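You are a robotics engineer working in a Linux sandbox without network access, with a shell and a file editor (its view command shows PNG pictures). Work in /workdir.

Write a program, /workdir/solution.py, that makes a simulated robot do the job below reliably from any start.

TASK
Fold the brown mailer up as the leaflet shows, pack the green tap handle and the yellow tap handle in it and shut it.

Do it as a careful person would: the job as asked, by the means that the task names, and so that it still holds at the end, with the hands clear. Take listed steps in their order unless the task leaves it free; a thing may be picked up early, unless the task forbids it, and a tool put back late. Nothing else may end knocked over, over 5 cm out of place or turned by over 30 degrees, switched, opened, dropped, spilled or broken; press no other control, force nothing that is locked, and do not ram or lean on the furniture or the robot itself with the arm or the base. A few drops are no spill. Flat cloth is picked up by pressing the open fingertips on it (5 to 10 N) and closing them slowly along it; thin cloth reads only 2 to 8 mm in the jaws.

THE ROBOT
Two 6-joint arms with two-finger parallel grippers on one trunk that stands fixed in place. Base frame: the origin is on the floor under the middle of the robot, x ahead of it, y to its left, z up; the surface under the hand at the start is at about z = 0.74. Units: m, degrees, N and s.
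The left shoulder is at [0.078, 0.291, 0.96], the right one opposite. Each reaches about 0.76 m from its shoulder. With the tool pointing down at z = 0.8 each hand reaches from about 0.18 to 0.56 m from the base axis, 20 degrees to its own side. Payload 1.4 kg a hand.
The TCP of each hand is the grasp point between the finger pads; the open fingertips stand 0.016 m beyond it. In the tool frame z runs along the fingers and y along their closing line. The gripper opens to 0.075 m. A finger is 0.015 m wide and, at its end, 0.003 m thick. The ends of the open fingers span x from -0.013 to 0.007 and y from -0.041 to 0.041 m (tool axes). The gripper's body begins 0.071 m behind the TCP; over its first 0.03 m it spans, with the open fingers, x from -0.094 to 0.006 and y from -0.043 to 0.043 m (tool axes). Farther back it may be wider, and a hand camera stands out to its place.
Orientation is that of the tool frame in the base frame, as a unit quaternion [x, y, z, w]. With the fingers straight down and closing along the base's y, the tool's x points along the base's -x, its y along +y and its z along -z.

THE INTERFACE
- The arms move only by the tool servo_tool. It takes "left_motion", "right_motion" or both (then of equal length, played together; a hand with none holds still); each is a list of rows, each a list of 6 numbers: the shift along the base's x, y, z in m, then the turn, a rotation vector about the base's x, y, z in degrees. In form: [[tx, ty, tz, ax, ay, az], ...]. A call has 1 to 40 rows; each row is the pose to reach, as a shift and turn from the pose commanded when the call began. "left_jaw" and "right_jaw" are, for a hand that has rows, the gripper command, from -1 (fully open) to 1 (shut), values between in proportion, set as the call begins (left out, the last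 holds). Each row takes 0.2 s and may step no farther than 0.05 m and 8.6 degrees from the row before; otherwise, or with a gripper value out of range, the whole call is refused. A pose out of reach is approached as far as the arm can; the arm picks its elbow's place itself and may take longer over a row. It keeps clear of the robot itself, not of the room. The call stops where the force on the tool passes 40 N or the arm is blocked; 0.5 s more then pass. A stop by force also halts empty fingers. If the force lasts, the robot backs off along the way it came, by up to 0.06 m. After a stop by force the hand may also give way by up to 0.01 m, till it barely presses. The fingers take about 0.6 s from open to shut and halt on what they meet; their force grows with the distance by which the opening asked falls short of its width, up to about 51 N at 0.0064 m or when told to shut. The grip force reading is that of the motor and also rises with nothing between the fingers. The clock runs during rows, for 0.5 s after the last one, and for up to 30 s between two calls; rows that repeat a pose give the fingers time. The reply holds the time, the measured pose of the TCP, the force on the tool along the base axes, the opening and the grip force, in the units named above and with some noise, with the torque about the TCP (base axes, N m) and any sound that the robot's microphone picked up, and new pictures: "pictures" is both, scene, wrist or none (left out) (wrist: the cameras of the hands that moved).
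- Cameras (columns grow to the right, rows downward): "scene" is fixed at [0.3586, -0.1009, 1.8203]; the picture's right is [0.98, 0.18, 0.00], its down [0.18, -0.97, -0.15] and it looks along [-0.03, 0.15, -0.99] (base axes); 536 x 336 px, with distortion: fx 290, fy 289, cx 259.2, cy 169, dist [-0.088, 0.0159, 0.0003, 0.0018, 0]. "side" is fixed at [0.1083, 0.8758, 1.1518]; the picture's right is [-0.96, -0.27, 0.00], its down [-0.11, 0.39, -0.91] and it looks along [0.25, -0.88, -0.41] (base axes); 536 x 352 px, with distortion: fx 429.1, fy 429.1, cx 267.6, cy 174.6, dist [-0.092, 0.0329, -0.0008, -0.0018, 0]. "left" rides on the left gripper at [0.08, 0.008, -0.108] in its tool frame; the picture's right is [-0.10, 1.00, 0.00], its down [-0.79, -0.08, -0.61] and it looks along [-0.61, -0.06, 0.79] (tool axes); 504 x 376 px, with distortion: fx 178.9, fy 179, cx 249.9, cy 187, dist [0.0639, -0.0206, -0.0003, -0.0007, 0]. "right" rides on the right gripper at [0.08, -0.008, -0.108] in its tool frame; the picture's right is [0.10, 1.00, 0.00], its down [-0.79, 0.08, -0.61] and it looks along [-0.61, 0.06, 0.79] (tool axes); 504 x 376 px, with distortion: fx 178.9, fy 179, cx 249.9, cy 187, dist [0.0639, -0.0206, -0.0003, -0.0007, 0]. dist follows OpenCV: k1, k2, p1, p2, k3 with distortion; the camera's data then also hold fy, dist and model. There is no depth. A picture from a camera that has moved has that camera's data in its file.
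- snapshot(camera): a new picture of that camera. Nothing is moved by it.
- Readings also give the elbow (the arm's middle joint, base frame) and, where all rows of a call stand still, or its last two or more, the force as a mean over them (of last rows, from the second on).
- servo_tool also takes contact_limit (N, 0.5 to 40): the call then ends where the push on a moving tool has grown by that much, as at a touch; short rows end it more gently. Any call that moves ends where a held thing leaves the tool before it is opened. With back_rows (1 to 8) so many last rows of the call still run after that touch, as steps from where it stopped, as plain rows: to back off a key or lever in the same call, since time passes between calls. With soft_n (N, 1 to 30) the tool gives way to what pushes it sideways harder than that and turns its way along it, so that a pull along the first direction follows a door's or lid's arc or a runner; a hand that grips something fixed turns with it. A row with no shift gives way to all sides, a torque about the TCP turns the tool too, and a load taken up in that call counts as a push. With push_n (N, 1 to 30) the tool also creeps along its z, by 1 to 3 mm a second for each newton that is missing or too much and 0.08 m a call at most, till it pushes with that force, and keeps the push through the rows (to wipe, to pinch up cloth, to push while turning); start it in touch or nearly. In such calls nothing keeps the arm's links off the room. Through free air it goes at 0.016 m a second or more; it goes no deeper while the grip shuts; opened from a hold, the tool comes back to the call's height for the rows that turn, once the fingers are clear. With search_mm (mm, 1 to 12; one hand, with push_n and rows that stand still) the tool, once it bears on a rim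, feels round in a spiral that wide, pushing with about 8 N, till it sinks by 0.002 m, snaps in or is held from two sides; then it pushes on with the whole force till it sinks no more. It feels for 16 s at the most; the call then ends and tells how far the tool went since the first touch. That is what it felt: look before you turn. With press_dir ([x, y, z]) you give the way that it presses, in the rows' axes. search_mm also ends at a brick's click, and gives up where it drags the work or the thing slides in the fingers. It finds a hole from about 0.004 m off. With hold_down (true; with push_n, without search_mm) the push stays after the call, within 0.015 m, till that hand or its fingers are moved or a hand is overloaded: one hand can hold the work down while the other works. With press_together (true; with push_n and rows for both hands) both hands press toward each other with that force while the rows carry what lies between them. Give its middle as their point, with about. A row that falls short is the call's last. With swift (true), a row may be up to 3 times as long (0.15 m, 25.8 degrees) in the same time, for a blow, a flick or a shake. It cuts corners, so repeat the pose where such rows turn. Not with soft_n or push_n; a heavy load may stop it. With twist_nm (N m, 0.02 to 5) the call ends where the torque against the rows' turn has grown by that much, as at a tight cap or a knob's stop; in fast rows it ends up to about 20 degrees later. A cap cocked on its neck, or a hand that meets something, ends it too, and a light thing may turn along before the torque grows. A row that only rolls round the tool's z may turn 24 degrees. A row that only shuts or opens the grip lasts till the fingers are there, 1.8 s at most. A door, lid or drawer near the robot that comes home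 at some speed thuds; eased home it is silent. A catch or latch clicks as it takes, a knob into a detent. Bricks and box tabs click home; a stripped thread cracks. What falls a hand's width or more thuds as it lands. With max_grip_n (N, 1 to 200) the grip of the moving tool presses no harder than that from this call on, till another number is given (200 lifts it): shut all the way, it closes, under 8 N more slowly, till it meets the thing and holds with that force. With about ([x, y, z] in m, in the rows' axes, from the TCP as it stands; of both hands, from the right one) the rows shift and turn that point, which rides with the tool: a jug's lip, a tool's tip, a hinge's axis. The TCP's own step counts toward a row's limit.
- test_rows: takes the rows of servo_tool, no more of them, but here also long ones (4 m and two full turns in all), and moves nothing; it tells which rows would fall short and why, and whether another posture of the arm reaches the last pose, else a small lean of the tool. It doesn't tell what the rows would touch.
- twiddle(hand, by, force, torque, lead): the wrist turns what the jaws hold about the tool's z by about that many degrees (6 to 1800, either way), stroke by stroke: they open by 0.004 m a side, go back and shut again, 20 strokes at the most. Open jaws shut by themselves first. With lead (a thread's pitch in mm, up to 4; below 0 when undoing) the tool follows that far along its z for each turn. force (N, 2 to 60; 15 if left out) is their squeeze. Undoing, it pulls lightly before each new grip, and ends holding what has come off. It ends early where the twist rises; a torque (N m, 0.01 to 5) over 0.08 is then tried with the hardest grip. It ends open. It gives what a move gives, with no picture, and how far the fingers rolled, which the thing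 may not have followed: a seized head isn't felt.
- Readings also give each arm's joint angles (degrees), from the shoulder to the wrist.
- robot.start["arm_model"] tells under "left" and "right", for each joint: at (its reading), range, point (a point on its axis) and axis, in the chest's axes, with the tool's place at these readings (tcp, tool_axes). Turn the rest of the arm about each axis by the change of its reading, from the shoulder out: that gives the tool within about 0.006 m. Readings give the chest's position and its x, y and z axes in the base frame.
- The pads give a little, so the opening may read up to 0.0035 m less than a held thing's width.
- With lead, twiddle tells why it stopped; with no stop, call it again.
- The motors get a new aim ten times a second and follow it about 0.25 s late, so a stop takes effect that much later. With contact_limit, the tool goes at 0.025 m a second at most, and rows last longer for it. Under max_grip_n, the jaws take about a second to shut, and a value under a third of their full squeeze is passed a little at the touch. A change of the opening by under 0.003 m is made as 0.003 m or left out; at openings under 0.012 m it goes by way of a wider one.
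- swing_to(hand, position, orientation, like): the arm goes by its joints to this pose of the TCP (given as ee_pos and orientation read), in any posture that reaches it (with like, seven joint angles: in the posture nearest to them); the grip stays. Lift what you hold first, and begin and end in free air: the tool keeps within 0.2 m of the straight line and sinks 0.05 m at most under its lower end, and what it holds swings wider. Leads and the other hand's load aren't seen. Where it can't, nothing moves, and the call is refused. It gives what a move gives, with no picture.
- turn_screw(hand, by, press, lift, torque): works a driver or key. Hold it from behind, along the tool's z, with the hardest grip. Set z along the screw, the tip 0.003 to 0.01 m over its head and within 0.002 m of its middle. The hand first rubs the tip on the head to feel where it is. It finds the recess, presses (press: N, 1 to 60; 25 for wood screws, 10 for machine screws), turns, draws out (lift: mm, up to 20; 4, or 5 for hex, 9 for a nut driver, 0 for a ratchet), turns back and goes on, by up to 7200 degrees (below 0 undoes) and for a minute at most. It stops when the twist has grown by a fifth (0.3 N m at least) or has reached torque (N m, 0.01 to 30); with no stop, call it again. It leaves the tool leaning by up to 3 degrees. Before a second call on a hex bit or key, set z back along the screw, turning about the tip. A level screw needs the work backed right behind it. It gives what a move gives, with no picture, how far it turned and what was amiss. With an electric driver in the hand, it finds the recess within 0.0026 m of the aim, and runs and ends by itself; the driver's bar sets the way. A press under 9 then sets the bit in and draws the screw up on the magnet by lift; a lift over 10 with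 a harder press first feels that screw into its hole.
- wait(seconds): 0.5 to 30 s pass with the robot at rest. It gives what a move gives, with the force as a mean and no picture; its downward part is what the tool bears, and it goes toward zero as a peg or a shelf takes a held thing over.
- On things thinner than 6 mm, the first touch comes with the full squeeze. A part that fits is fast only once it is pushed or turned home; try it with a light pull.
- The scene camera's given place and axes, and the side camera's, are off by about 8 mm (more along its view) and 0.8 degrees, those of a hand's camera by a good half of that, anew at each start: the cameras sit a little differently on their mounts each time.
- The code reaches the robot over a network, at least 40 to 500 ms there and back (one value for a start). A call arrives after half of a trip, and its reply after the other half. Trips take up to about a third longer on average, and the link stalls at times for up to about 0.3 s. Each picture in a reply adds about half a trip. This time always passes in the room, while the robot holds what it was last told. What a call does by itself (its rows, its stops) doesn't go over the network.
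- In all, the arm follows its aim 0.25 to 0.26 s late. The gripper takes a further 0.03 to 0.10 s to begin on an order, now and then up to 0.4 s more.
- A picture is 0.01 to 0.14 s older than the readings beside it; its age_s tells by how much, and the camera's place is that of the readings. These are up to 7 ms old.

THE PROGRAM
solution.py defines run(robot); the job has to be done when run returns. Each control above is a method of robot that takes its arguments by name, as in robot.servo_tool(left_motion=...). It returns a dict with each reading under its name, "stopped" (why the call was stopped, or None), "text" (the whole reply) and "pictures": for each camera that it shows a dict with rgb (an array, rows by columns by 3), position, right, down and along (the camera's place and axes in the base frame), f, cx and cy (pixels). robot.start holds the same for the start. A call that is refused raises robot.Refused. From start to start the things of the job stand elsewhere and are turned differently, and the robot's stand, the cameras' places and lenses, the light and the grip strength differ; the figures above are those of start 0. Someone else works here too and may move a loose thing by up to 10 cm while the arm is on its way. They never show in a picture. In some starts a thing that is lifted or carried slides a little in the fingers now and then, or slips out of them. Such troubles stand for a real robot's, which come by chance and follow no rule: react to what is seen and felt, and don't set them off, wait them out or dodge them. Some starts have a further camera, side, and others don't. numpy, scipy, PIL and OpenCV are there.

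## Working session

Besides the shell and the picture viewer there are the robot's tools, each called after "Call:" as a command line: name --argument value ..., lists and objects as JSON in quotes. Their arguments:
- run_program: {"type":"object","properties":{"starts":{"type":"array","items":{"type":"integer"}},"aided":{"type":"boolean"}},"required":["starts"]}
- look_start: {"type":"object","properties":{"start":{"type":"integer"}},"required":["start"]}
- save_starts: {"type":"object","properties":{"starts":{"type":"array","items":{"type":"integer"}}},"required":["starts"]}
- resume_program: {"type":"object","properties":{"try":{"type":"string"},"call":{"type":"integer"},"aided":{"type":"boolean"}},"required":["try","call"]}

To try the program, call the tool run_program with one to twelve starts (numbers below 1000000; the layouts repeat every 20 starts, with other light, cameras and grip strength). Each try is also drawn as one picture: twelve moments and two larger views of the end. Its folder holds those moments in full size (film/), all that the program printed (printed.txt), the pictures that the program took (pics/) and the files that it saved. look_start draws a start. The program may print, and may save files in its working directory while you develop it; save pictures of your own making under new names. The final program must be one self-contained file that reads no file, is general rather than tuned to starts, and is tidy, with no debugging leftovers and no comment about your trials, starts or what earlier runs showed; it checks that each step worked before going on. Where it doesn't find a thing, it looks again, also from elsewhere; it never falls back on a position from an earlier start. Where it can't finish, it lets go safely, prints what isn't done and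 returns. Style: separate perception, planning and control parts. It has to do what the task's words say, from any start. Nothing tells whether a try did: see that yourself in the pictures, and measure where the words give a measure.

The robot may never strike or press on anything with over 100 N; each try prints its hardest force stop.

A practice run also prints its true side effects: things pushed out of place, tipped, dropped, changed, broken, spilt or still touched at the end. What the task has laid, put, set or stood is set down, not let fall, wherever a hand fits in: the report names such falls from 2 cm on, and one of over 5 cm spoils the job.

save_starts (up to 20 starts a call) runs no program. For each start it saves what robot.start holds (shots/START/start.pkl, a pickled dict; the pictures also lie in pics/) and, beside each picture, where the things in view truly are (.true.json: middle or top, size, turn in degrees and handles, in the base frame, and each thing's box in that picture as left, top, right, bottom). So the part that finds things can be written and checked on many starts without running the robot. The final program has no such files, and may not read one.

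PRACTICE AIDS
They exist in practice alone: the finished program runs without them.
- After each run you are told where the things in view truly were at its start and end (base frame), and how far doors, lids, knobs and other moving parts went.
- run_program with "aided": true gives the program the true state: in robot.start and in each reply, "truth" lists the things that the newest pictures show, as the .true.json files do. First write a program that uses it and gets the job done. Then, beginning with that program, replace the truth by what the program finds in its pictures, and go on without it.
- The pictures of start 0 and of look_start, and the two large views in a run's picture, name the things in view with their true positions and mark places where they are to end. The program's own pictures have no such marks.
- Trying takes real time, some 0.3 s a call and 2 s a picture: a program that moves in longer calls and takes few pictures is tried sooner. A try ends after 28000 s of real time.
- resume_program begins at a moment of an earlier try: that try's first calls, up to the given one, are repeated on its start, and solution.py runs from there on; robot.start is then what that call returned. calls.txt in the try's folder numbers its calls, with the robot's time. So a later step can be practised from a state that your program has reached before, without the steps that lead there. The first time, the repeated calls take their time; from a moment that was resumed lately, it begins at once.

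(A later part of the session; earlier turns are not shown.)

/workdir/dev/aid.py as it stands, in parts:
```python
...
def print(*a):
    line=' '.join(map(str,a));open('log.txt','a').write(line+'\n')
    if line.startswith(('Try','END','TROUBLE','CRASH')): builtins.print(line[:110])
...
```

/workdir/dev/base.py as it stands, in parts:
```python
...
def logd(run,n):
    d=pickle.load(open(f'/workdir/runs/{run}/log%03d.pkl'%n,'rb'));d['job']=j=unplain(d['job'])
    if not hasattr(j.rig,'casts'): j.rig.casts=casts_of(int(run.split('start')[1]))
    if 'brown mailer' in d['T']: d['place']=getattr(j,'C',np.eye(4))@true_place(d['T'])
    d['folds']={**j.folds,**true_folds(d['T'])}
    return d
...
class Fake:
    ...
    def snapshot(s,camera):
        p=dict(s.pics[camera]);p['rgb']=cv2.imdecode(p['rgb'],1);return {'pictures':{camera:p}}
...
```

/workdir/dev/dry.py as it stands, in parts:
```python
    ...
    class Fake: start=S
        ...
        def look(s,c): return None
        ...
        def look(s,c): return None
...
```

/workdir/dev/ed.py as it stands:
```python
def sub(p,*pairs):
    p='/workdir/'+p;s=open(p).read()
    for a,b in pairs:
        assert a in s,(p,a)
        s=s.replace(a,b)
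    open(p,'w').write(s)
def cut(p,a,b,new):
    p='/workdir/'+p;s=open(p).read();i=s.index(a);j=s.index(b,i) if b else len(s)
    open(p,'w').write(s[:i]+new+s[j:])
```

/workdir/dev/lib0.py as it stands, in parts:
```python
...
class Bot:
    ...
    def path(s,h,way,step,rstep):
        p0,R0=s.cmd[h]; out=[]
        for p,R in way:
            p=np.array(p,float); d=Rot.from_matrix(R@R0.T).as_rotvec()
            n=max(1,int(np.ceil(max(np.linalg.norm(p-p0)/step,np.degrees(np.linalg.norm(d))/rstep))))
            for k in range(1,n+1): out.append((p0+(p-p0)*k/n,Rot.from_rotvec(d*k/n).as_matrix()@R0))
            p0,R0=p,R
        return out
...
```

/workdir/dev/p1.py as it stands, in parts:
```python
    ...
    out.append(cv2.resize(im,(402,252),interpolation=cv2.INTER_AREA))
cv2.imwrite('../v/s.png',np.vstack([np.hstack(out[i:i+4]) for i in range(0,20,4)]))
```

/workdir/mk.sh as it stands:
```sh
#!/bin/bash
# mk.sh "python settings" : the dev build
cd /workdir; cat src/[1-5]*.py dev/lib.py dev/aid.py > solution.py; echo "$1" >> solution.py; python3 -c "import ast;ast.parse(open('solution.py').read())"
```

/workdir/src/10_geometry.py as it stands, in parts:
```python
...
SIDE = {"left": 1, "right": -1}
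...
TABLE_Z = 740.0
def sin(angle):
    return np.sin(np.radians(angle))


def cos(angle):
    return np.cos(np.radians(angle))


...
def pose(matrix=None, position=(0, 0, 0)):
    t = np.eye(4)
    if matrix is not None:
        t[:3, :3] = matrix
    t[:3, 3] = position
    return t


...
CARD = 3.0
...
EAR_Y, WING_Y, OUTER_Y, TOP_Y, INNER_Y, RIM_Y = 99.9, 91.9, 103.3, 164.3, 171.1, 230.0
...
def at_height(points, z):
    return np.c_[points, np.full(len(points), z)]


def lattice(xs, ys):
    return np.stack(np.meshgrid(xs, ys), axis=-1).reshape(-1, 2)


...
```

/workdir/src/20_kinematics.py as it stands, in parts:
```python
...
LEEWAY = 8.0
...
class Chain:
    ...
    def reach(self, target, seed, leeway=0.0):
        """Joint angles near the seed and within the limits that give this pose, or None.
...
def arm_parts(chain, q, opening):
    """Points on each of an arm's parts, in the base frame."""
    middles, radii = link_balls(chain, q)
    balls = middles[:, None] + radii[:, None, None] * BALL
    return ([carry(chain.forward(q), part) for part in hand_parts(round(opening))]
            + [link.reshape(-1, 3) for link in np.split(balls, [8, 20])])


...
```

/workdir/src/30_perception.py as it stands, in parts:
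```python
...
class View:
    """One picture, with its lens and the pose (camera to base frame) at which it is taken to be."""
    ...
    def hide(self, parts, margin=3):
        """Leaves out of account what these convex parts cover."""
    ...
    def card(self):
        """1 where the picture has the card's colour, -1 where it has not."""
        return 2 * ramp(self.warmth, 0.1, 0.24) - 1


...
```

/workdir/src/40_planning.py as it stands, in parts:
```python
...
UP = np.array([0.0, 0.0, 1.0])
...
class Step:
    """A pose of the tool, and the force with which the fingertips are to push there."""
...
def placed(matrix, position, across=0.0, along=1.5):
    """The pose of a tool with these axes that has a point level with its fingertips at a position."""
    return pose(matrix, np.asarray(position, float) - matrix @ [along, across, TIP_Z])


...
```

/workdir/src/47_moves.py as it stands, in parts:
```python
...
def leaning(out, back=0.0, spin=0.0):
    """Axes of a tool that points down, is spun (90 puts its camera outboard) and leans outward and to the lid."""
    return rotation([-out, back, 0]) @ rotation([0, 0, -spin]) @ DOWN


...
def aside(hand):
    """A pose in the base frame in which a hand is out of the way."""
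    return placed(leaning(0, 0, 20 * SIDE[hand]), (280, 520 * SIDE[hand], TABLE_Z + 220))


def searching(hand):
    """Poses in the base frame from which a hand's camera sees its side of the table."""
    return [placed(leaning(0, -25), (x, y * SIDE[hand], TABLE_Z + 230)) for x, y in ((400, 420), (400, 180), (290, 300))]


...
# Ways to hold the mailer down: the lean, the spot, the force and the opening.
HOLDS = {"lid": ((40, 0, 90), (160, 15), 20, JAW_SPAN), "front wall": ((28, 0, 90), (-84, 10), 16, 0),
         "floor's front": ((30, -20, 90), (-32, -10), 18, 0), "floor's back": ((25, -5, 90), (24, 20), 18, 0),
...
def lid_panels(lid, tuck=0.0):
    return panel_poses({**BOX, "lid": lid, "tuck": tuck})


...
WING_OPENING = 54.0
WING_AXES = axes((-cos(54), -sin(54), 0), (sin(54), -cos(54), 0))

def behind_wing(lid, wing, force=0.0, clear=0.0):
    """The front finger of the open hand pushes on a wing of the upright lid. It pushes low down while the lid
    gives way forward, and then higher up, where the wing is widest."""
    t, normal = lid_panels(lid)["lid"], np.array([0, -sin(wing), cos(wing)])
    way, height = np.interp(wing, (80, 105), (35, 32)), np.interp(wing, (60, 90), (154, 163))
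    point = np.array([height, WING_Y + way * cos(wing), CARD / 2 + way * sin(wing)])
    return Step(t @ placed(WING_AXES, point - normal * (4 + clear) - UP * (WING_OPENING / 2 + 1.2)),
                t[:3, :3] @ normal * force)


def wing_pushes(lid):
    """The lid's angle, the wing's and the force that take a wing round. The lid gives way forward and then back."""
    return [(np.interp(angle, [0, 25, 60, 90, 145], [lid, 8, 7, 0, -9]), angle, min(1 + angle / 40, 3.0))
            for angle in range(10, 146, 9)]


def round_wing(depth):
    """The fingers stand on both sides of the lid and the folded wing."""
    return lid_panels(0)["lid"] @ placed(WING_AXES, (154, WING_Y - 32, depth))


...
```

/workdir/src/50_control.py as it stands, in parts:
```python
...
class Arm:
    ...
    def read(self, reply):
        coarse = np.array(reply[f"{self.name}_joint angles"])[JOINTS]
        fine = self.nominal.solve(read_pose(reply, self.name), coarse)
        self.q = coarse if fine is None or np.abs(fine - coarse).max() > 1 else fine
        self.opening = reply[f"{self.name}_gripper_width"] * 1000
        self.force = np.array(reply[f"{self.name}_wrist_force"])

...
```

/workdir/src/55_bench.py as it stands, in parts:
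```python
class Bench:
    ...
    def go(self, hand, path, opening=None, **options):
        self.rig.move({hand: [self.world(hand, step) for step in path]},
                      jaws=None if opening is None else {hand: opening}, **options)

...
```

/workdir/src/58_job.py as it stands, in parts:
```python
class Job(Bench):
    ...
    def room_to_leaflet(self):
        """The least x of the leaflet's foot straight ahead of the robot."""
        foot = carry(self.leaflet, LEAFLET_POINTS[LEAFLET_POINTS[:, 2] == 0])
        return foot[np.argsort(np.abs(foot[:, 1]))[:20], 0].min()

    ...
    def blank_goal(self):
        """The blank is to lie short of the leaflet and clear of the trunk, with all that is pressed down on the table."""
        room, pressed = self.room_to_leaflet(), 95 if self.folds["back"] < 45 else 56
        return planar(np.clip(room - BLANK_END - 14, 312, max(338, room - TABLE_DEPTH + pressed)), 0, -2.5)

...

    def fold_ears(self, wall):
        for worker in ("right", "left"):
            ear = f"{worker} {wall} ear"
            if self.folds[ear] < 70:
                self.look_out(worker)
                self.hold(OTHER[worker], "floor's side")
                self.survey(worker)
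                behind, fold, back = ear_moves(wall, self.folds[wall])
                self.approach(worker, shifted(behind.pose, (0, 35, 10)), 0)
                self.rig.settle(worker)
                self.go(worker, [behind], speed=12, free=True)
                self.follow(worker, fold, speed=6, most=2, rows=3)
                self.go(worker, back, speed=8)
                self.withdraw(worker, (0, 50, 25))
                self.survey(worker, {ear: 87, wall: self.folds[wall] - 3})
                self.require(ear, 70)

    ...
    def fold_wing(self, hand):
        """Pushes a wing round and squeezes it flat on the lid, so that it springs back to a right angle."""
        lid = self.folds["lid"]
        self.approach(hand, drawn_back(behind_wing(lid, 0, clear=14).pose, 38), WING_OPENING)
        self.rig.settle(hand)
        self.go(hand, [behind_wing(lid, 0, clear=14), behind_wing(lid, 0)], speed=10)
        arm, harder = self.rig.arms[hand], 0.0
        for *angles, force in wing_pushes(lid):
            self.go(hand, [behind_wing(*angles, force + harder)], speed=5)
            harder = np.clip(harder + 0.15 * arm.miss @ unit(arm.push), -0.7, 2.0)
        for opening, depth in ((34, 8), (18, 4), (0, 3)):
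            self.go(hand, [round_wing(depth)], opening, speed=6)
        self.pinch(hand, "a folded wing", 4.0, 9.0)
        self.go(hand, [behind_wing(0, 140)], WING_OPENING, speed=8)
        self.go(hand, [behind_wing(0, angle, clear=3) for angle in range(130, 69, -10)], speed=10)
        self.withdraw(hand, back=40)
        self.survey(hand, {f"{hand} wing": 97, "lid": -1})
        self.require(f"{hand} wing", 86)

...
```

View /workdir/v/s.png

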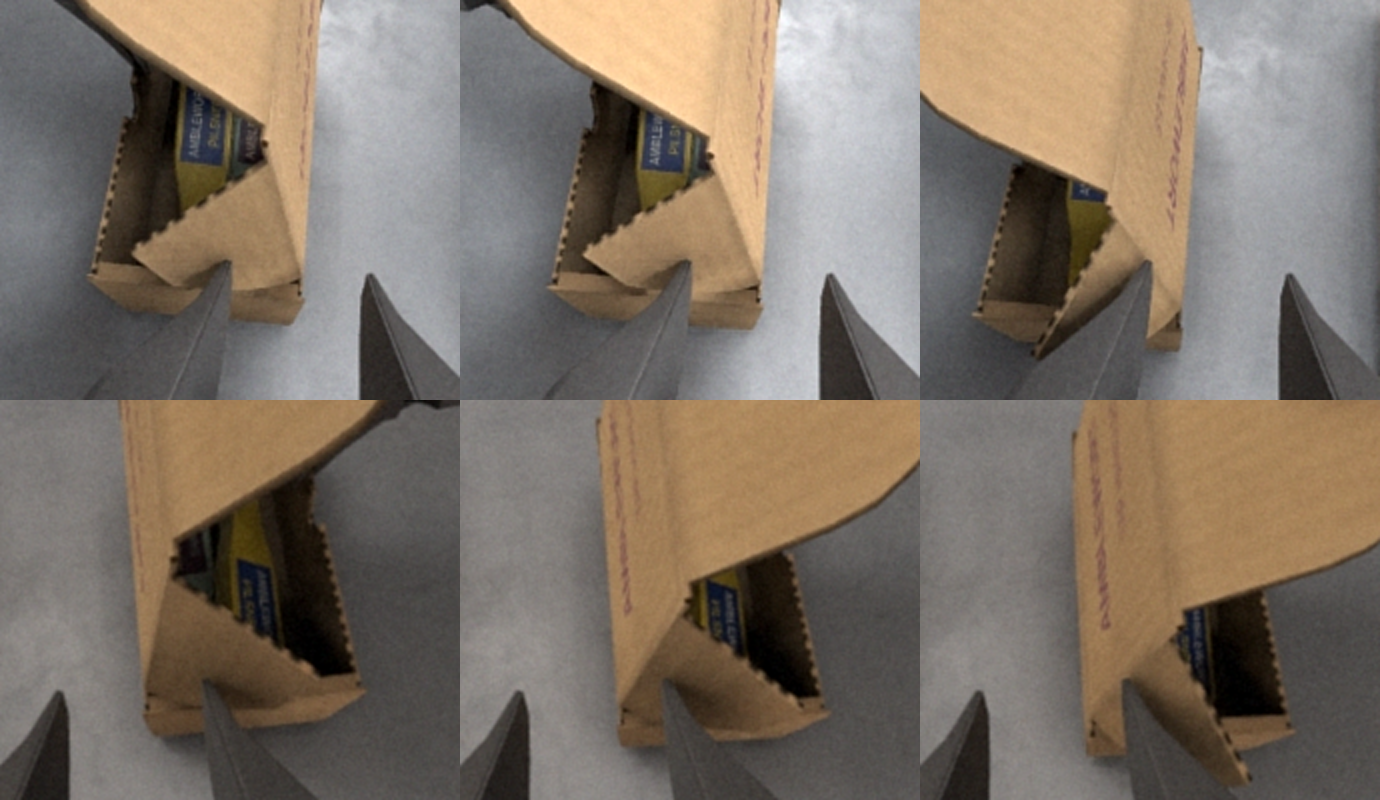

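```bash
cd /workdir; cut -c1-170 runs/102_start427/log.txt; sed -n '/== 2/,$p' runs/102_start430/log.txt | cut -c1-150 | tail -32; grep "== 12" runs/102_start40[567]/log.txt; sed -n 1,91p src/32_finding.py
```

```text
== 0 find the things and calibrate the arms call 0 t 0
cal: place off [ 3.42 -0.68 -0.77] leaflet [609.5   69.04  -3.14]
== 1 lay the handles aside call 50 t 82
2 green [491.0, 272.0, -172.0] off [-1.6, -0.2, -0.7]
3 green [489.0, 275.0, -171.0] off [-3.9, 2.8, 0.5]
  pinch the green handle 35.4
  regauge green 7.9 true [12.4 -2.5] o 35.4
  regauge green 8.7 true [14.9 -2.7] o 35.4
  regauge green 8.6 true [15.2 -2.8] o 35.4
  regauge green 7.5 true [15.3 -3. ] o 35.4
4 green [402.0, 413.0, -180.0] off [-6.1, 1.6, 0.8]
5 yellow [276.0, -401.0, 6.0] off [1.7, -1.7, 0.0]
6 yellow [275.0, -401.0, 7.0] off [1.1, -1.7, 1.3]
  pinch the yellow handle 0.0
Try 1 to lay the handles aside: the right fingers did not get hold of the yellow handle.
  at ['park_handles:2057', 'move_handle:2031', 'pick:2015', 'pinch:2633', 'pinch:1914']
  state 
8 take_stock c102 [281.9, 7.4, 25.3] d[0, 0, 0] e[0.5, 0.1, 0.1] fit133  | 
Try 2 to lay the handles aside: the yellow handle is nowhere to be seen.
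  at ['park_handles:2057', 'move_handle:2031', 'pick:2000', 'locate:2623', 'locate:1827', 'search:1818']
  state 
10 take_stock c120 [281.7, 7.7, 25.3] d[0, 0, 0] e[0.3, 0.4, 0.0] fit133  | 
Try 3 to lay the handles aside: the yellow handle is nowhere to be seen.
  at ['park_handles:2057', 'move_handle:2031', 'pick:2000', 'locate:2623', 'locate:1827', 'search:1818']
  state 
TROUBLE 1 lay the handles aside
11 slide c361 [374.9, -37.6, -10.9] d[-1, -38, -8] e[-0.3, -0.2, 0.1] fit143  | 
12 slide c379 [379.9, -42.6, -9.2] d[4, -43, -7] e[0.5, -0.3, -0.2] fit144  | 
13 slide c397 [379.8, -37.1, -5.0] d[4, -37, -3] e[-0.4, 0.1, -0.1] fit148  | 
14 slide c414 [381.0, -28.8, -2.7] d[5, -29, 0] e[0.1, 0.3, 0.3] fit156  | 
15 slide c431 [378.9, -20.6, -2.1] d[3, -21, 0] e[0.4, -0.3, -0.1] fit152  | 
16 slide c447 [373.2, -8.0, -2.1] d[-3, -8, 0] e[0.0, 0.4, -0.2] fit152  | 
== 3 crease the front and back walls call 448 t 852
17 crease_walls c457 [372.9, -10.1, -2.3] d[0, -2, 0] e[-1.2, -1.7, -0.4] fit139  | B~-4/0 Rbe~-4/0 Ro~-4/0
18 crease_walls c468 [372.9, -10.3, -2.4] d[0, 0, 0] e[-1.2, -1.9, -0.4] fit144 Rw=21 | B~-6/-0 lid~5/-0 Rbe~-4/0 Ro~-5/-0
  pinch a wing 2.1
19 crease_walls c484 [375.3, -7.7, -2.2] d[2, 3, 0] e[1.2, 0.7, -0.3] fit137 Rw=39 | 
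20 crease_walls c498 [377.9, -6.3, -1.8] d[3, 1, 0] e[0.7, 1.0, 0.1] fit135  | 
Try 1 to crease the front and back walls: the crease of the front stands at -5 degrees.
  at ['crease_walls:2214', 'require:1918']
  state B=1 lid=1 Lbe=1 Rw=39
22 take_stock c511 [376.7, -6.8, -1.8] d[-1, -1, 0] e[-0.4, -0.6, 0.1] fit156 Rw=23 | Lfe~6/1 Rfe~5/0
23 crease_walls c520 [375.3, -8.8, -1.9] d[-1, -2, 0] e[-1.8, -2.5, 0.0] fit140  | B~-5/1 Rbe~-3/0
  pinch a wing 2.1
24 crease_walls c536 [378.2, -5.4, -1.9] d[3, 3, 0] e[1.1, 0.8, 0.1] fit136 Rw=40 | 
25 crease_walls c549 [380.2, -4.5, -1.7] d[2, 1, 0] e[1.2, 0.7, 0.2] fit135  | 
Try 2 to crease the front and back walls: the crease of the front stands at -6 degrees.
  at ['crease_walls:2214', 'require:1918']
  state B=1 lid=1 Lbe=1 Rw=39
27 take_stock c562 [381.1, -3.7, -0.9] d[1, 1, 1] e[0.1, -0.6, 0.1] fit161 Rw=23 | Lfe~6/1 Rfe~5/0
28 crease_walls c571 [380.2, -5.1, -1.0] d[-1, -1, 0] e[-0.8, -2.0, -0.1] fit143  | B~-5/1 Rbe~-3/0
  pinch a wing 2.1
29 crease_walls c585 [382.4, -2.3, -0.9] d[2, 3, 0] e[1.4, 0.9, 0.0] fit136 Rw=39 | 
30 crease_walls c599 [388.7, -3.2, -1.7] d[6, -1, -1] e[0.7, 0.7, 0.2] fit134  | 
Try 3 to crease the front and back walls: the crease of the front stands at -6 degrees.
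  at ['crease_walls:2214', 'require:1918']
  state B=1 Lbe=1 Rw=38
TROUBLE 3 crease the front and back walls
runs/102_start405/log.txt:== 12 fold the wings call 929 t 1757
runs/102_start406/log.txt:== 12 fold the wings call 927 t 1486
runs/102_start407/log.txt:== 12 fold the wings call 872 t 1298
def spread_out(places, points):
    """A thing's points for many places (x, y, yaw) of it on the table."""
    c, s = cos(places[:, 2:]), sin(places[:, 2:])
    x, y, z = points.T
    return np.stack(np.broadcast_arrays(places[:, :1] + c * x - s * y, places[:, 1:2] + s * x + c * y, TABLE_Z + z), -1)


def match(patterns, guess, spans, steps):
    """The place (x, y, yaw) on the table at which a thing's patterns score best, and that score.

    A pattern is a view, an image of it, points of the thing and their weights.
    """
    def score(places):
        return sum(view.read(image, spread_out(places, points)) @ weights for view, image, points, weights in patterns)

    best, spans, steps = (np.array(a, float) for a in (guess, spans, steps))
    while True:
        ticks = [np.arange(-n, n + 1) * step for n, step in zip(np.round(spans / steps), steps)]
        grid = best + np.stack(np.meshgrid(*ticks), axis=-1).reshape(-1, 3)
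        scores = np.concatenate([score(part) for part in np.array_split(grid, len(grid) // 500 + 1)])
        best = grid[scores.argmax()]
        if steps[0] < 0.8:
            return best, scores.max()
        spans, steps = 1.5 * steps, steps / 2


def contrast(inside, outside):
    """Points and weights that score 1 where an image is 1 at the first points and -1 at the others."""
    return np.vstack([inside, outside]), np.r_[np.full(len(inside), 0.5 / len(inside)),
                                               np.full(len(outside), -0.5 / len(outside))]


def find_blank(view, guess, spans):
    """The flat blank's place, roughly, and how well it fits there."""
    points = contrast((OUTLINE - 10 * OUTLINE_NORMALS)[::3], (OUTLINE + 10 * OUTLINE_NORMALS)[::3])
    place, score = match([(view, view.card, *points)], guess, spans, (16, 16, 6))
    return planar(*place), score


def find_leaflet(view):
    """The leaflet's place, from its pale brown against the table's grey, and how well it fits there."""
    def rim(inset):
        half, up = LEAFLET_WIDTH / 2 - inset, np.linspace(inset, LEAFLET_LENGTH - 60, 12)
        return on_leaflet(np.vstack([lattice([inset], np.linspace(-half, half, 24)), lattice(up, [-half, half])]))

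    brown = 2 * ramp(view.warmth, 0.025, 0.07) - 1
    points = contrast(np.vstack([rim(5), rim(15), rim(60)]), np.vstack([rim(-5), rim(-15)]))
    place, score = match([(view, brown, *points)], (680, 0, 0), (210, 320, 20), (14, 20, 5))
    return planar(*place), score


def handle_colours(view, colour):
    """Two images: how much each pixel has the colour of a handle's body, and how much that of its label."""
    if colour == "green":
        cool = 1 - ramp(np.abs(view.warmth), 0.12, 0.2)
        return ramp(view.greenness, 0.012, 0.04) * cool, ramp(-view.greenness, 0.015, 0.05) * cool
    return ramp(view.greenness, 0.02, 0.05) * ramp(view.warmth, 0.04, 0.1), ramp(-view.warmth, 0.03, 0.11)


def handle_face():
    """Points of a handle's top, measured from the label's middle: those of the body, and those of the label."""
    points = lattice(np.arange(-59.5, 74, 3.0), np.arange(-16.5, 17, 3.0))
    points = points[np.abs(points[:, 1]) < np.interp(points[:, 0], *HANDLE_PROFILE.T)]
    points = at_height(points, HANDLE_TOP) - LABEL_MIDDLE
    label = (np.abs(points[:, :2]) < (34, 14)).all(axis=1)
    return points[~label], points[label]


LABEL_MIDDLE = np.array([35.0, 0, 0])
HANDLE_FACE = handle_face()
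TABLE_GRID = at_height(lattice(np.arange(150, 800, 6.0), np.arange(-720, 640, 6.0)), TABLE_Z + HANDLE_TOP)


def find_handle(view, colour, near=None, within=160.0):
    """A handle's place, anywhere or near a point, and how well it fits there."""
    body, label = handle_colours(view, colour)
    patterns = [(view, image, points, np.full(len(points), 0.5 / len(points)))
                for image, points in zip((1.3 * body - 0.3 - label, label - body), HANDLE_FACE)]
    grid = TABLE_GRID if near is None else TABLE_GRID[np.linalg.norm(TABLE_GRID - near, axis=1) < within]
    labels = grid[view.read(label, grid) > 0.4]
    crowd = cKDTree(labels).query_ball_point(labels, 22, return_length=True)
    found = [((0, 0, 0), 0.0)]
    while len(labels) and len(found) < 6:
        middle = labels[crowd.argmax()]
        found.append(match(patterns, (*middle[:2], 0), (18, 18, 180), (6, 6, 10)))
        others = np.linalg.norm(labels - middle, axis=1) > 45
        labels, crowd = labels[others], crowd[others]
    place, score = max(found, key=lambda item: item[1])
    return planar(*place) @ pose(None, -LABEL_MIDDLE), score
```

View /workdir/runs/102_start427/film.png

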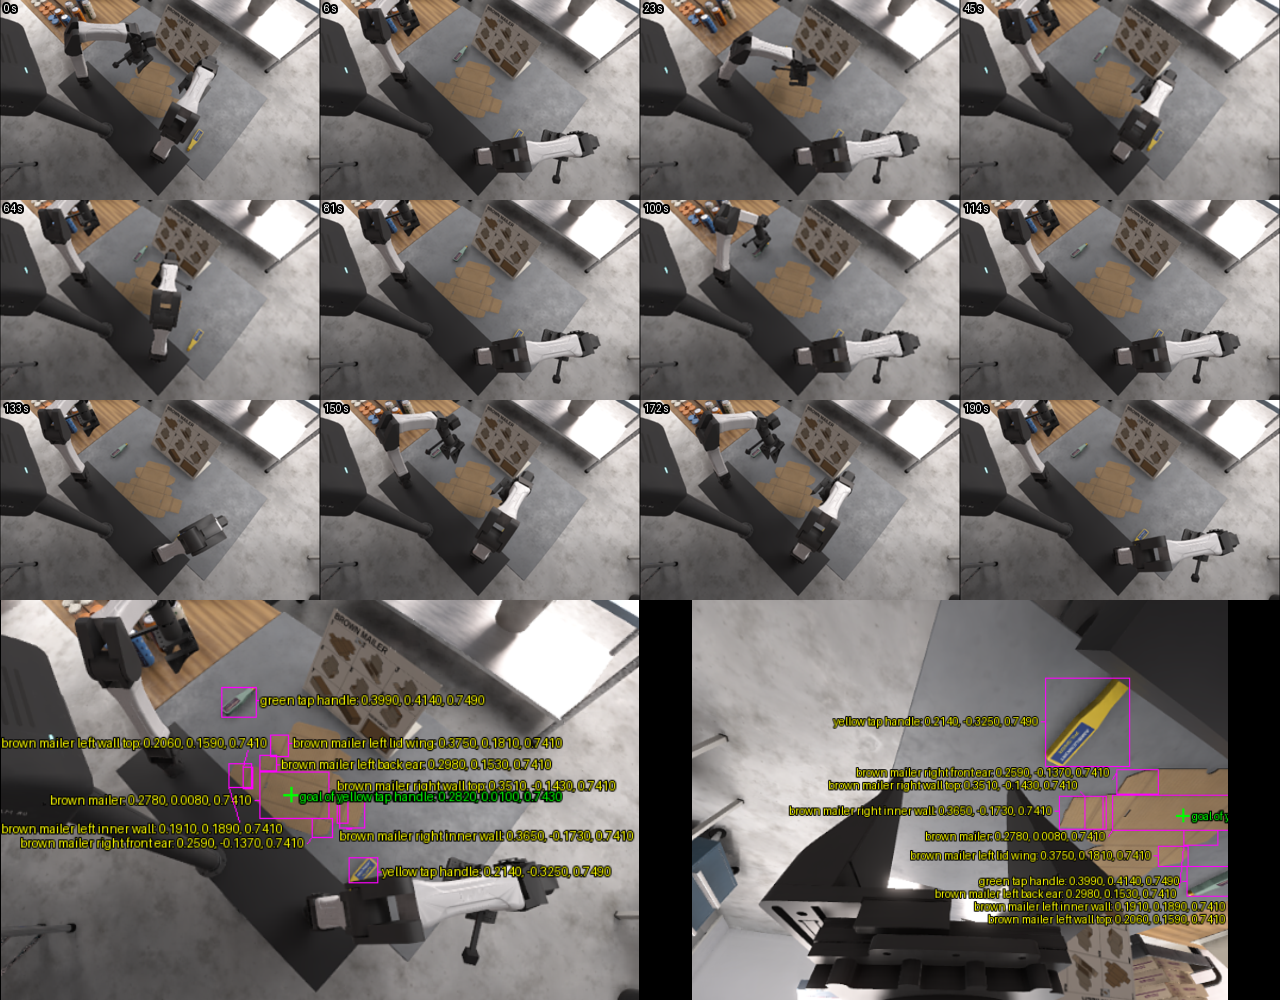

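```bash
cd /workdir; grep -h "cal:" runs/102_start410/log.txt runs/102_start430/log.txt runs/095_start310/log.txt; for r in 102_start410 095_start310; do sed -n '/== 3/,/== 4/p' runs/$r/log.txt | grep "crease_walls c\|Try" | cut -c1-110; done; cat dev/base.py; ls runs/102_start430/*.pkl | tail -22 | head -3; sed -n 1,60p src/30_perception.py | grep -n "def \|class "
```

```text
cal: place off [-0.95  9.08  0.71] leaflet [775.76 -51.48   2.74]
cal: place off [-4.49 10.4   1.81] leaflet [773.76 -43.51   3.26]
cal: place off [-1.99 12.11  1.09] leaflet [774.19 -39.57   2.68]
cal: place off [-4.87  9.6   2.07] leaflet [775.06 -35.98   3.02]
cal: place off [-0.95 11.41  0.89] leaflet [777.46 -44.03   2.29]
cal: place off [-6.1  11.12  2.2 ] leaflet [776.81 -38.76   2.57]
14 crease_walls c431 [370.3, -16.8, -0.8] d[-1, -2, 0] e[-1.8, -1.6, 0.4] fit157  | B~-4/-0 Rbe~-4/0 Ro~-5/0
15 crease_walls c444 [370.7, -17.2, -0.8] d[0, 0, 0] e[-1.5, -2.0, 0.4] fit164 Rw=27 | B~-5/-0 lid~5/-0 Rbe~-4
16 crease_walls c460 [373.2, -14.7, -0.8] d[3, 2, 0] e[0.0, 0.4, 0.3] fit153 Rw=39 | 
17 crease_walls c474 [376.2, -15.0, -0.6] d[3, 0, 0] e[0.1, 0.1, -0.4] fit154  | 
Try 1 to crease the front and back walls: the crease of the front stands at -4 degrees.
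20 crease_walls c496 [375.9, -16.9, -0.2] d[-1, -2, 0] e[-1.3, -1.8, 0.0] fit160  | B~-5/1 lid~4/0
21 crease_walls c512 [378.5, -14.4, -0.2] d[3, 3, 0] e[0.3, 0.6, -0.0] fit154 Rw=39 | 
22 crease_walls c526 [385.0, -14.7, -0.1] d[7, 0, 0] e[0.9, 1.1, 0.1] fit154  | lid~-3/1
Try 2 to crease the front and back walls: the crease of the front stands at -1 degrees.
25 crease_walls c546 [383.8, -21.7, -1.3] d[0, -2, 0] e[-0.5, -1.8, -0.1] fit159  | B~-5/1 lid~4/0
26 crease_walls c559 [386.2, -18.5, -1.3] d[2, 3, 0] e[-0.1, 1.3, -0.2] fit154 Rw=39 | 
27 crease_walls c573 [387.8, -19.8, -1.2] d[2, -1, 0] e[-0.5, -0.1, -0.0] fit186  | 
28 crease_walls c582 [387.1, -19.4, -1.3] d[-1, 0, 0] e[-1.2, 0.3, -0.1] fit122 F=29 | 
29 crease_walls c590 [385.6, -21.1, -1.7] d[-2, -2, 0] e[-2.7, -0.4, -0.5] fit185 B=26 Rw=27 | 
19 crease_walls c448 [378.2, 5.4, -6.2] d[-1, -1, 0] e[-1.3, -1.3, -0.4] fit136  | B~-4/0
20 crease_walls c458 [379.0, 5.1, -6.2] d[1, 0, 0] e[-0.5, -1.6, -0.4] fit138 Rw=23 | B~-5/0 lid~5/-0 Ro~-4/0
21 crease_walls c474 [380.9, 7.5, -5.9] d[2, 2, 0] e[0.3, 1.8, -0.1] fit132 Rw=39 | 
22 crease_walls c488 [384.5, 6.3, -6.2] d[4, -1, 0] e[-0.1, 1.4, -0.4] fit164  | 
23 crease_walls c497 [382.7, 5.3, -6.0] d[-2, -1, 0] e[-1.9, 0.4, -0.2] fit104 B=3 F=30 lid=-2 | 
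24 crease_walls c505 [381.5, 4.6, -6.4] d[-1, -1, 0] e[-3.2, 0.7, -0.6] fit157 B=25 lid=0 Rw=24 | 
import pickle,glob,re,sys
for f_ in sorted(glob.glob('/workdir/src/[1-5]*.py'))+['/workdir/dev/lib.py']: exec(compile(open(f_).read(),f_,'exec'))
def load(st): return pickle.load(open(f'/workdir/shots/{st}/start.pkl','rb'))
class Aided(Job): pass
class Traced(Rig): pass
def logged(run,n):
    d=pickle.load(open(glob.glob(f'/workdir/runs/{run:03d}_*')[0]+'/log%03d.pkl'%n,'rb'));d['job']=j=unplain(d['job'])
    if 'brown mailer' in d['T']: d['place']=getattr(j,'C',np.eye(4))@true_place(d['T'])
    d['folds']={**j.folds,**true_folds(d['T'])}
    return d
def logd(run,n):
    d=pickle.load(open(f'/workdir/runs/{run}/log%03d.pkl'%n,'rb'));d['job']=j=unplain(d['job'])
    if not hasattr(j.rig,'casts'): j.rig.casts=casts_of(int(run.split('start')[1]))
    if 'brown mailer' in d['T']: d['place']=getattr(j,'C',np.eye(4))@true_place(d['T'])
    d['folds']={**j.folds,**true_folds(d['T'])}
    return d
@lru_cache
def casts_of(st): return {c:colour_cast(p['rgb']) for c,p in load(st)['pictures'].items()}
class Fake:
    def __init__(s,pics): s.pics=pics
    def snapshot(s,camera):
        p=dict(s.pics[camera]);p['rgb']=cv2.imdecode(p['rgb'],1);return {'pictures':{camera:p}}
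def views_of(d):
    j=d['job'];j.rig.robot=Fake(d['pics']);return [j.rig.look(c) for c in ('scene',*HANDS)]
def tile(ims,cols):
    h=max(i.shape[0] for i in ims);w=max(i.shape[1] for i in ims);rows=(len(ims)+cols-1)//cols
    W=np.zeros((h*rows,w*cols,3),np.uint8)
    for k,i in enumerate(ims): W[h*(k//cols):h*(k//cols)+i.shape[0],w*(k%cols):w*(k%cols)+i.shape[1]]=i
    return W
runs/102_start430/log013.pkl
runs/102_start430/log014.pkl
runs/102_start430/log015.pkl
5:def ramp(values, low, high):
9:def colour_cast(rgb):
21:def camera_pose(picture):
25:class View:
28:    def __init__(self, name, picture, cast):
44:    def pixels(self, local):
54:    def project(self, points):
57:    def read(self, image, points):
```

```bash
cd /workdir/dev; cat > edge.py <<'E'
exec(open('base.py').read())
ims=[]
for run in ('102_start430','102_start410','095_start229','095_start234','095_start243'):
    fs=sorted(glob.glob(f'/workdir/runs/{run}/log0*.pkl'))
    for f in fs:
        d=logd(run,int(f[-7:-4]))
        if d['kind']=='survey' and d['by']=='fold_ears' or (run.endswith('430') and d['by']=='take_stock'):
            if 'scene' in d['pics']: break
    j=d['job'];j.rig.robot=Fake(d['pics']);v=j.rig.look('scene');rgb=j.rig.robot.snapshot('scene')['pictures']['scene']['rgb']
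    xs=np.arange(150,400,1.0);ys=np.arange(-500,500,2.0)
    P=at_height(lattice(xs,ys),TABLE_Z)
    im=np.stack([v.read(rgb[...,k].astype(np.float32),P) for k in range(3)],-1).reshape(len(ys),len(xs),3).transpose(1,0,2)[::-1,::-1]
    im=cv2.resize(im.clip(0,255).astype(np.uint8),(1000,250))[...,::-1].copy()
    e=j.room_to_leaflet()-487
    for x in (e,e+20): cv2.line(im,(0,int(399-x)),(60,int(399-x)),(0,0,255),1);cv2.line(im,(330,int(399-x)),(360,int(399-x)),(0,0,255),1);cv2.line(im,(640,int(399-x)),(670,int(399-x)),(0,0,255),1)
    cv2.putText(im,f'{run} {e:.0f}',(5,15),0,.5,(0,0,255),1);ims.append(im)
cv2.imwrite('../v/s.png',np.vstack(ims))
E
python3 edge.py; timeout 400 python3 dry.py 10 None 3 5 "(400,0,-2.5)" 2>&1 | tail -8; sed -n 1,12p dry.py | cut -c1-200
```

```text
(10, 400, 0, -2.5) 3 crease_walls:273 {'elbow': 39}
(10, 400, 0, -2.5) 3 crease_walls:276 {'joint': 2, 'elbow': 22}
(10, 400, 0, -2.5) 3 crease_walls:282 {'elbow': 38}
(10, 400, 0, -2.5) 4 raise_back_wall:298 {'joint': 2, 'elbow': 43}
(10, 400, 0, -2.5) 4 raise_back_wall:299 {'joint': 4, 'elbow': 43}
(10, 400, 0, -2.5) 4 raise_back_wall:303 {'elbow': 49}
(10, 400, 0, -2.5) 4 raise_back_wall/withdraw:304 {'joint': 1, 'elbow': 49}
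(10, 400, 0, -2.5) 4 raise_back_wall/survey/look_out:306 {'joint': 4}
"""usage: dry.py start [leaflet x] : runs the job kinematically and reports tight spots"""
import sys,json
from base import *
import base
G=base.__dict__
def dry(st,leaf=None,first=1,until=99,force=None):
    S=load(st);T={}
    for f in glob.glob(f'/workdir/shots/{st}/pics/*.true.json'):
        for x in json.load(open(f))['things']: T[x['name']]=x
    class Fake: start=S
    worst={}
    class Dry(Rig):Traceback (most recent call last):
  File "/workdir/dev/edge.py", line 12, in <module>
    im=np.stack([v.read(rgb[...,k].astype(np.float32),P) for k in range(3)],-1).reshape(len(ys),len(xs),3).transpose(1,0,2)[::-1,::-1]
                 ~~~~~~^^^^^^^^^^^^^^^^^^^^^^^^^^^^^^^^^
  File "/workdir/src/30_perception.py", line 61, in read
    values = cv2.remap((image * self.clear).astype(np.float32), pixels, None, cv2.INTER_LINEAR)
cv2.error: OpenCV(4.12.0) /io/opencv/modules/imgproc/src/imgwarp.cpp:1713: error: (-215:Assertion failed) dst.cols < SHRT_MAX && dst.rows < SHRT_MAX && src.cols < SHRT_MAX && src.rows < SHRT_MAX in function 'remap'
```

View /workdir/v/s.png

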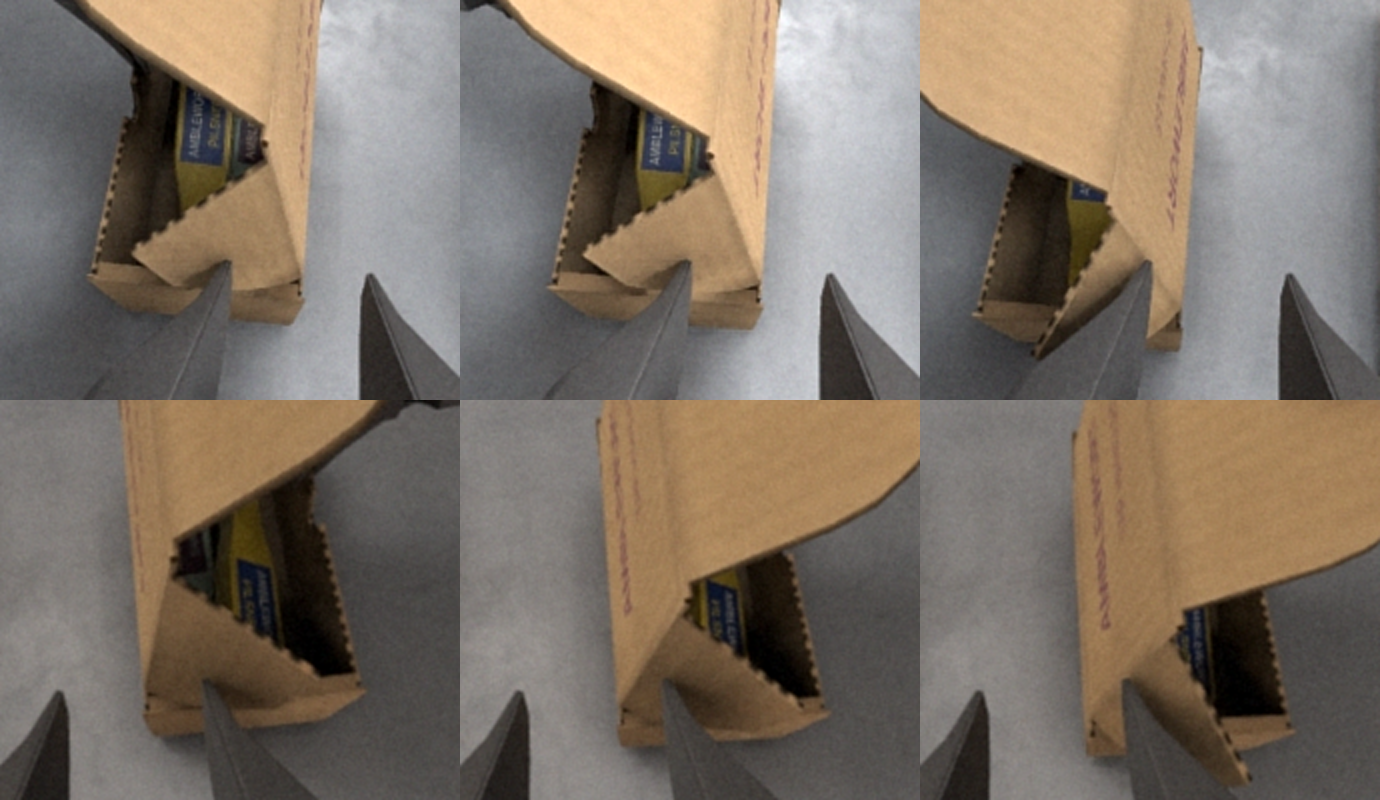

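```bash
cd /workdir/dev; sed -i 's/P=at_height(lattice(xs,ys),TABLE_Z)/P=at_height(lattice(xs,ys),TABLE_Z).reshape(len(ys),len(xs),3)/; s/v.read(rgb\[...,k\].astype(np.float32),P)/np.vstack([v.read(rgb[...,k].astype(np.float32),p) for p in np.array_split(P,10)])/' edge.py; python3 edge.py
```

```text
(no output)
```

View /workdir/v/s.png

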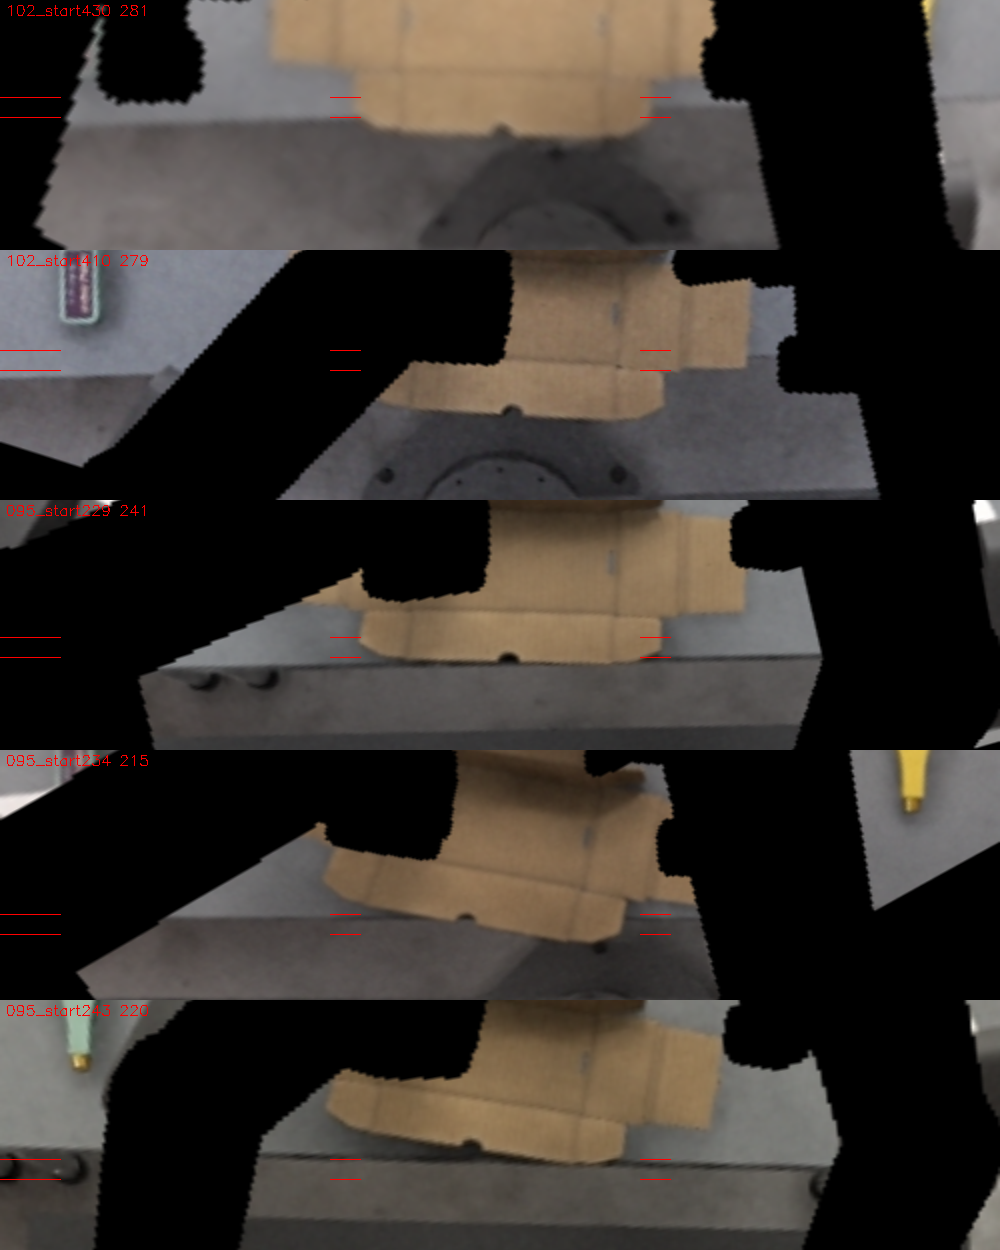

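```bash
cd /workdir; python3 - <<'E'
import sys; sys.path.insert(0,'dev')
from ed import *
sub('src/47_moves.py',('"front wall": ((28, 0, 90), (-84, 10), 16, 0)','"front wall": ((28, -6, 90), (-75, 10), 16, 0)'),
('''    return [placed(leaning(0, -25), (x, y * SIDE[hand], TABLE_Z + 230)) for x, y in ((400, 420), (400, 180), (290, 300))]''',
'''    return [aside(hand)] + [placed(leaning(0, back), (x, y * SIDE[hand], TABLE_Z + 230))
                            for x, y, back in ((400, 420, -25), (400, 180, -25), (290, 300, -25), (290, 240, 0))]'''))
sub('src/58_job.py',("self.room_to_leaflet(), 95 if","self.room_to_leaflet(), 102 if"))
cut('src/47_moves.py','def behind_wing(','def round_wing(','''def behind_wing(lid, wing, force=0.0, clear=0.0, ahead=0.0):
    """The front finger of the open hand pushes on a wing of the upright lid. It may also pull ahead."""
    t, normal = lid_panels(lid)["lid"], np.array([0, -sin(wing), cos(wing)])
    point = np.array([156, WING_Y + 35 * cos(wing), CARD / 2 + 35 * sin(wing)])
    return Step(t @ placed(WING_AXES, point - normal * (4 + clear) - UP * (WING_OPENING / 2 + 1.2)),
                t[:3, :3] @ (normal * force + UP * ahead))


def wing_push(lid, wing, harder, pull):
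    """A step on a wing's way round. The lid gives way forward and then back. Before the wing stands square,
    the fingertip has to pull ahead, or it would slide back to the crease."""
    return behind_wing(np.interp(wing, (0, 25, 60, 90, 145), (lid, 8, 6, 0, -7)), wing, min(1 + wing / 40, 3.0) + harder,
                       ahead=np.interp(wing, (45, 65, 85, 105), (0, pull, pull, 0)))


''')
sub('src/58_job.py',("""        for *angles, force in wing_pushes(lid):
            self.go(hand, [behind_wing(*angles, force + harder)], speed=5)
""","""        for angle in range(10, 146, 9):
            self.go(hand, [wing_push(lid, angle, harder, 0.8)], speed=5)
"""))
E
cd dev; cat > cover.py <<'E'
exec(open('base.py').read())
d=logd('102_start427',8);j=d['job'];j.rig.robot=Fake(d['pics'])
xs=np.arange(760,120,-40.);ys=np.arange(0,700,40.)
for hand in ('right',):
    arm=j.rig.arms[hand];N=np.zeros((len(xs),len(ys)),int);q0=arm.q.copy()
    for t in searching(hand):
        q=arm.chain.reach(t,q0,LEEWAY);print(None if q is None else q.round())
        v=View(hand,j.rig.robot.snapshot(hand)['pictures'][hand],j.rig.casts[hand]);v.pose=t@arm.mount;v.hide(arm_parts(arm.chain,q,75))
        P=np.array([[(x,y*SIDE[hand],758) for y in ys] for x in xs])
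        N+=(v.read(np.ones(v.card.shape,np.float32),P)>.9)&(np.linalg.norm(P-v.pose[:3,3],axis=-1)<520)
    for x,r in zip(xs,N): print(int(x),''.join(map(str,r)))
E
python3 cover.py; for s in "3 None 3 5" "0 None 3 4 (305,0,-2.5)" "10 None 3 5 (392,0,-2.5)"; do timeout 300 python3 dry.py $s 2>&1 | tail -6; done; cd ..; ./mk.sh "UNTIL=2;TRIES=4;PEEK=()"
```

```text
[-37.  13.  90.  77.  93. -54.]
[-20.   5.  98.  53.  84. -16.]
[ 23.   5.  98.  53. 101.  24.]
[  1. -24. 123.  57.  93.   4.]
[ 13.   2. 101.  77.  93.  16.]
760 000000000000000000
720 000000000000000000
680 011111122211111100
640 111112222221111110
600 111233444323311112
560 111444444444431112
520 113444445444542122
480 333344445445552222
440 343344444455553332
400 334344444554444431
360 322234432233333321
320 222233333333333311
280 222233333332222211
240 121122222222222111
200 111122222222211100
160 111011111111110000
3 3 crease_walls/flick:265 {'handle': 10}
3 3 crease_walls/scoop:268 {'handle': 1}
(0, 305, 0, -2.5) 3 crease_walls:273 {'trunk': 4, 'joint': 6}
(0, 305, 0, -2.5) 3 crease_walls/hold:279 {'trunk': 2}
(10, 392, 0, -2.5) 3 crease_walls:273 {'elbow': 46}
(10, 392, 0, -2.5) 3 crease_walls:276 {'elbow': 35}
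(10, 392, 0, -2.5) 3 crease_walls:282 {'elbow': 46}
(10, 392, 0, -2.5) 4 raise_back_wall:298 {'joint': 4, 'elbow': 50}
(10, 392, 0, -2.5) 4 raise_back_wall/withdraw:304 {'joint': 4}
(10, 392, 0, -2.5) 4 raise_back_wall/survey/look_out:306 {'joint': 7}
```

```bash
cd /workdir; ./mk.sh "UNTIL=2;TRIES=5;PEEK=();RESUME=('102_start427',1)"
```

```text
(no output)
```

Call:
resume_program --try "102_start427" --call 50 --aided true

```text
start 427: the program ran to its end; ended at 209 s after 96 calls; force stops 0; side effects: none; picture: runs/103_start427/film.png
truly, at the start (base frame, m): brown mailer middle [0.278, 0.008, 0.741], turned -64.0 degrees; green tap handle middle [0.486, 0.276, 0.749], turned -171.0 degrees; brown mailer inside top [0.282, 0.01, 0.743], turned -64.0 degrees; yellow tap handle middle [0.276, -0.399, 0.749], turned 7.0 degrees; brown mailer left back ear middle [0.298, 0.153, 0.741], turned to 0.0 degrees (shut 90.0, open 0.0); brown mailer back wall middle [0.352, 0.043, 0.741], turned to -0.0 degrees (shut 90.0, open 0.0); brown mailer left outer wall middle [0.22, 0.129, 0.741], turned to -0.0 degrees (shut 90.0, open 0.0); brown mailer left lid wing middle [0.375, 0.181, 0.741], turned to 0.0 degrees (shut 90.0, open 0.0); brown mailer right inner wall middle [0.365, -0.173, 0.741], turned to -0.0 degrees (shut 90.0, open 0.0); brown mailer left wall top middle [0.206, 0.159, 0.741], turned to -0.0 degrees (shut 90.0, open 0.0); brown mailer right wall top middle [0.351, -0.143, 0.741], turned to -0.0 degrees (shut 90.0, open 0.0); brown mailer lid middle [0.425, 0.078, 0.741], turned to -0.0 degrees (shut 90.0, open 0.0); brown mailer left inner wall middle [0.191, 0.189, 0.741], turned to -0.0 degrees (shut 90.0,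 open 0.0); brown mailer right outer wall middle [0.336, -0.113, 0.741], turned to -0.0 degrees (shut 90.0, open 0.0); brown mailer left front ear middle [0.153, 0.083, 0.741], turned to -0.0 degrees (shut 90.0, open 0.0); brown mailer right front ear middle [0.259, -0.137, 0.741], turned to -0.0 degrees (shut 90.0, open 0.0)
truly, at the end (base frame, m): brown mailer middle [0.278, 0.008, 0.741], turned -64.0 degrees; green tap handle middle [0.398, 0.415, 0.749], turned -180.0 degrees; brown mailer inside top [0.282, 0.01, 0.743], turned -64.0 degrees; yellow tap handle middle [0.214, -0.325, 0.749], turned 1.0 degrees; brown mailer left inner wall middle [0.191, 0.189, 0.741], turned to -0.0 degrees (shut 90.0, open 0.0); brown mailer left lid wing middle [0.375, 0.181, 0.741], turned to 0.0 degrees (shut 90.0, open 0.0); brown mailer right inner wall middle [0.365, -0.173, 0.741], turned to -0.0 degrees (shut 90.0, open 0.0); brown mailer left back ear middle [0.298, 0.153, 0.741], turned to 0.0 degrees (shut 90.0, open 0.0); brown mailer left wall top middle [0.206, 0.159, 0.741], turned to -0.0 degrees (shut 90.0, open 0.0)
truly, parts that move: brown mailer left back ear turns from 90 (shut) to 0 (open) degrees: 0 at the start, 0 to 0 on the way, 0 at the end; brown mailer back wall turns from 90 (shut) to 0 (open) degrees: -0 at the start, -0 to -0 on the way, -0 at the end; brown mailer left outer wall turns from 90 (shut) to 0 (open) degrees: -0 at the start, -0 to -0 on the way, -0 at the end; brown mailer left lid wing turns from 90 (shut) to 0 (open) degrees: 0 at the start, 0 to 0 on the way, 0 at the end; brown mailer right inner wall turns from 90 (shut) to 0 (open) degrees: -0 at the start, -0 to -0 on the way, -0 at the end; brown mailer left wall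 top turns from 90 (shut) to 0 (open) degrees: -0 at the start, -0 to -0 on the way, -0 at the end; brown mailer right wall top turns from 90 (shut) to 0 (open) degrees: -0 at the start, -0 to -0 on the way, -0 at the end; brown mailer lid turns from 90 (shut) to 0 (open) degrees: -0 at the start, -0 to -0 on the way, -0 at the end
Try 1 to lay the handles aside: the right fingers did not get hold of the yellow handle.
Try 2 to lay the handles aside: the yellow handle is out of reach.
Try 3 to lay the handles aside: the yellow handle is out of reach.
Try 4 to lay the handles aside: the yellow handle is out of reach.
Try 5 to lay the handles aside: the yellow handle is out of reach.
TROUBLE 1 lay the handles aside
```

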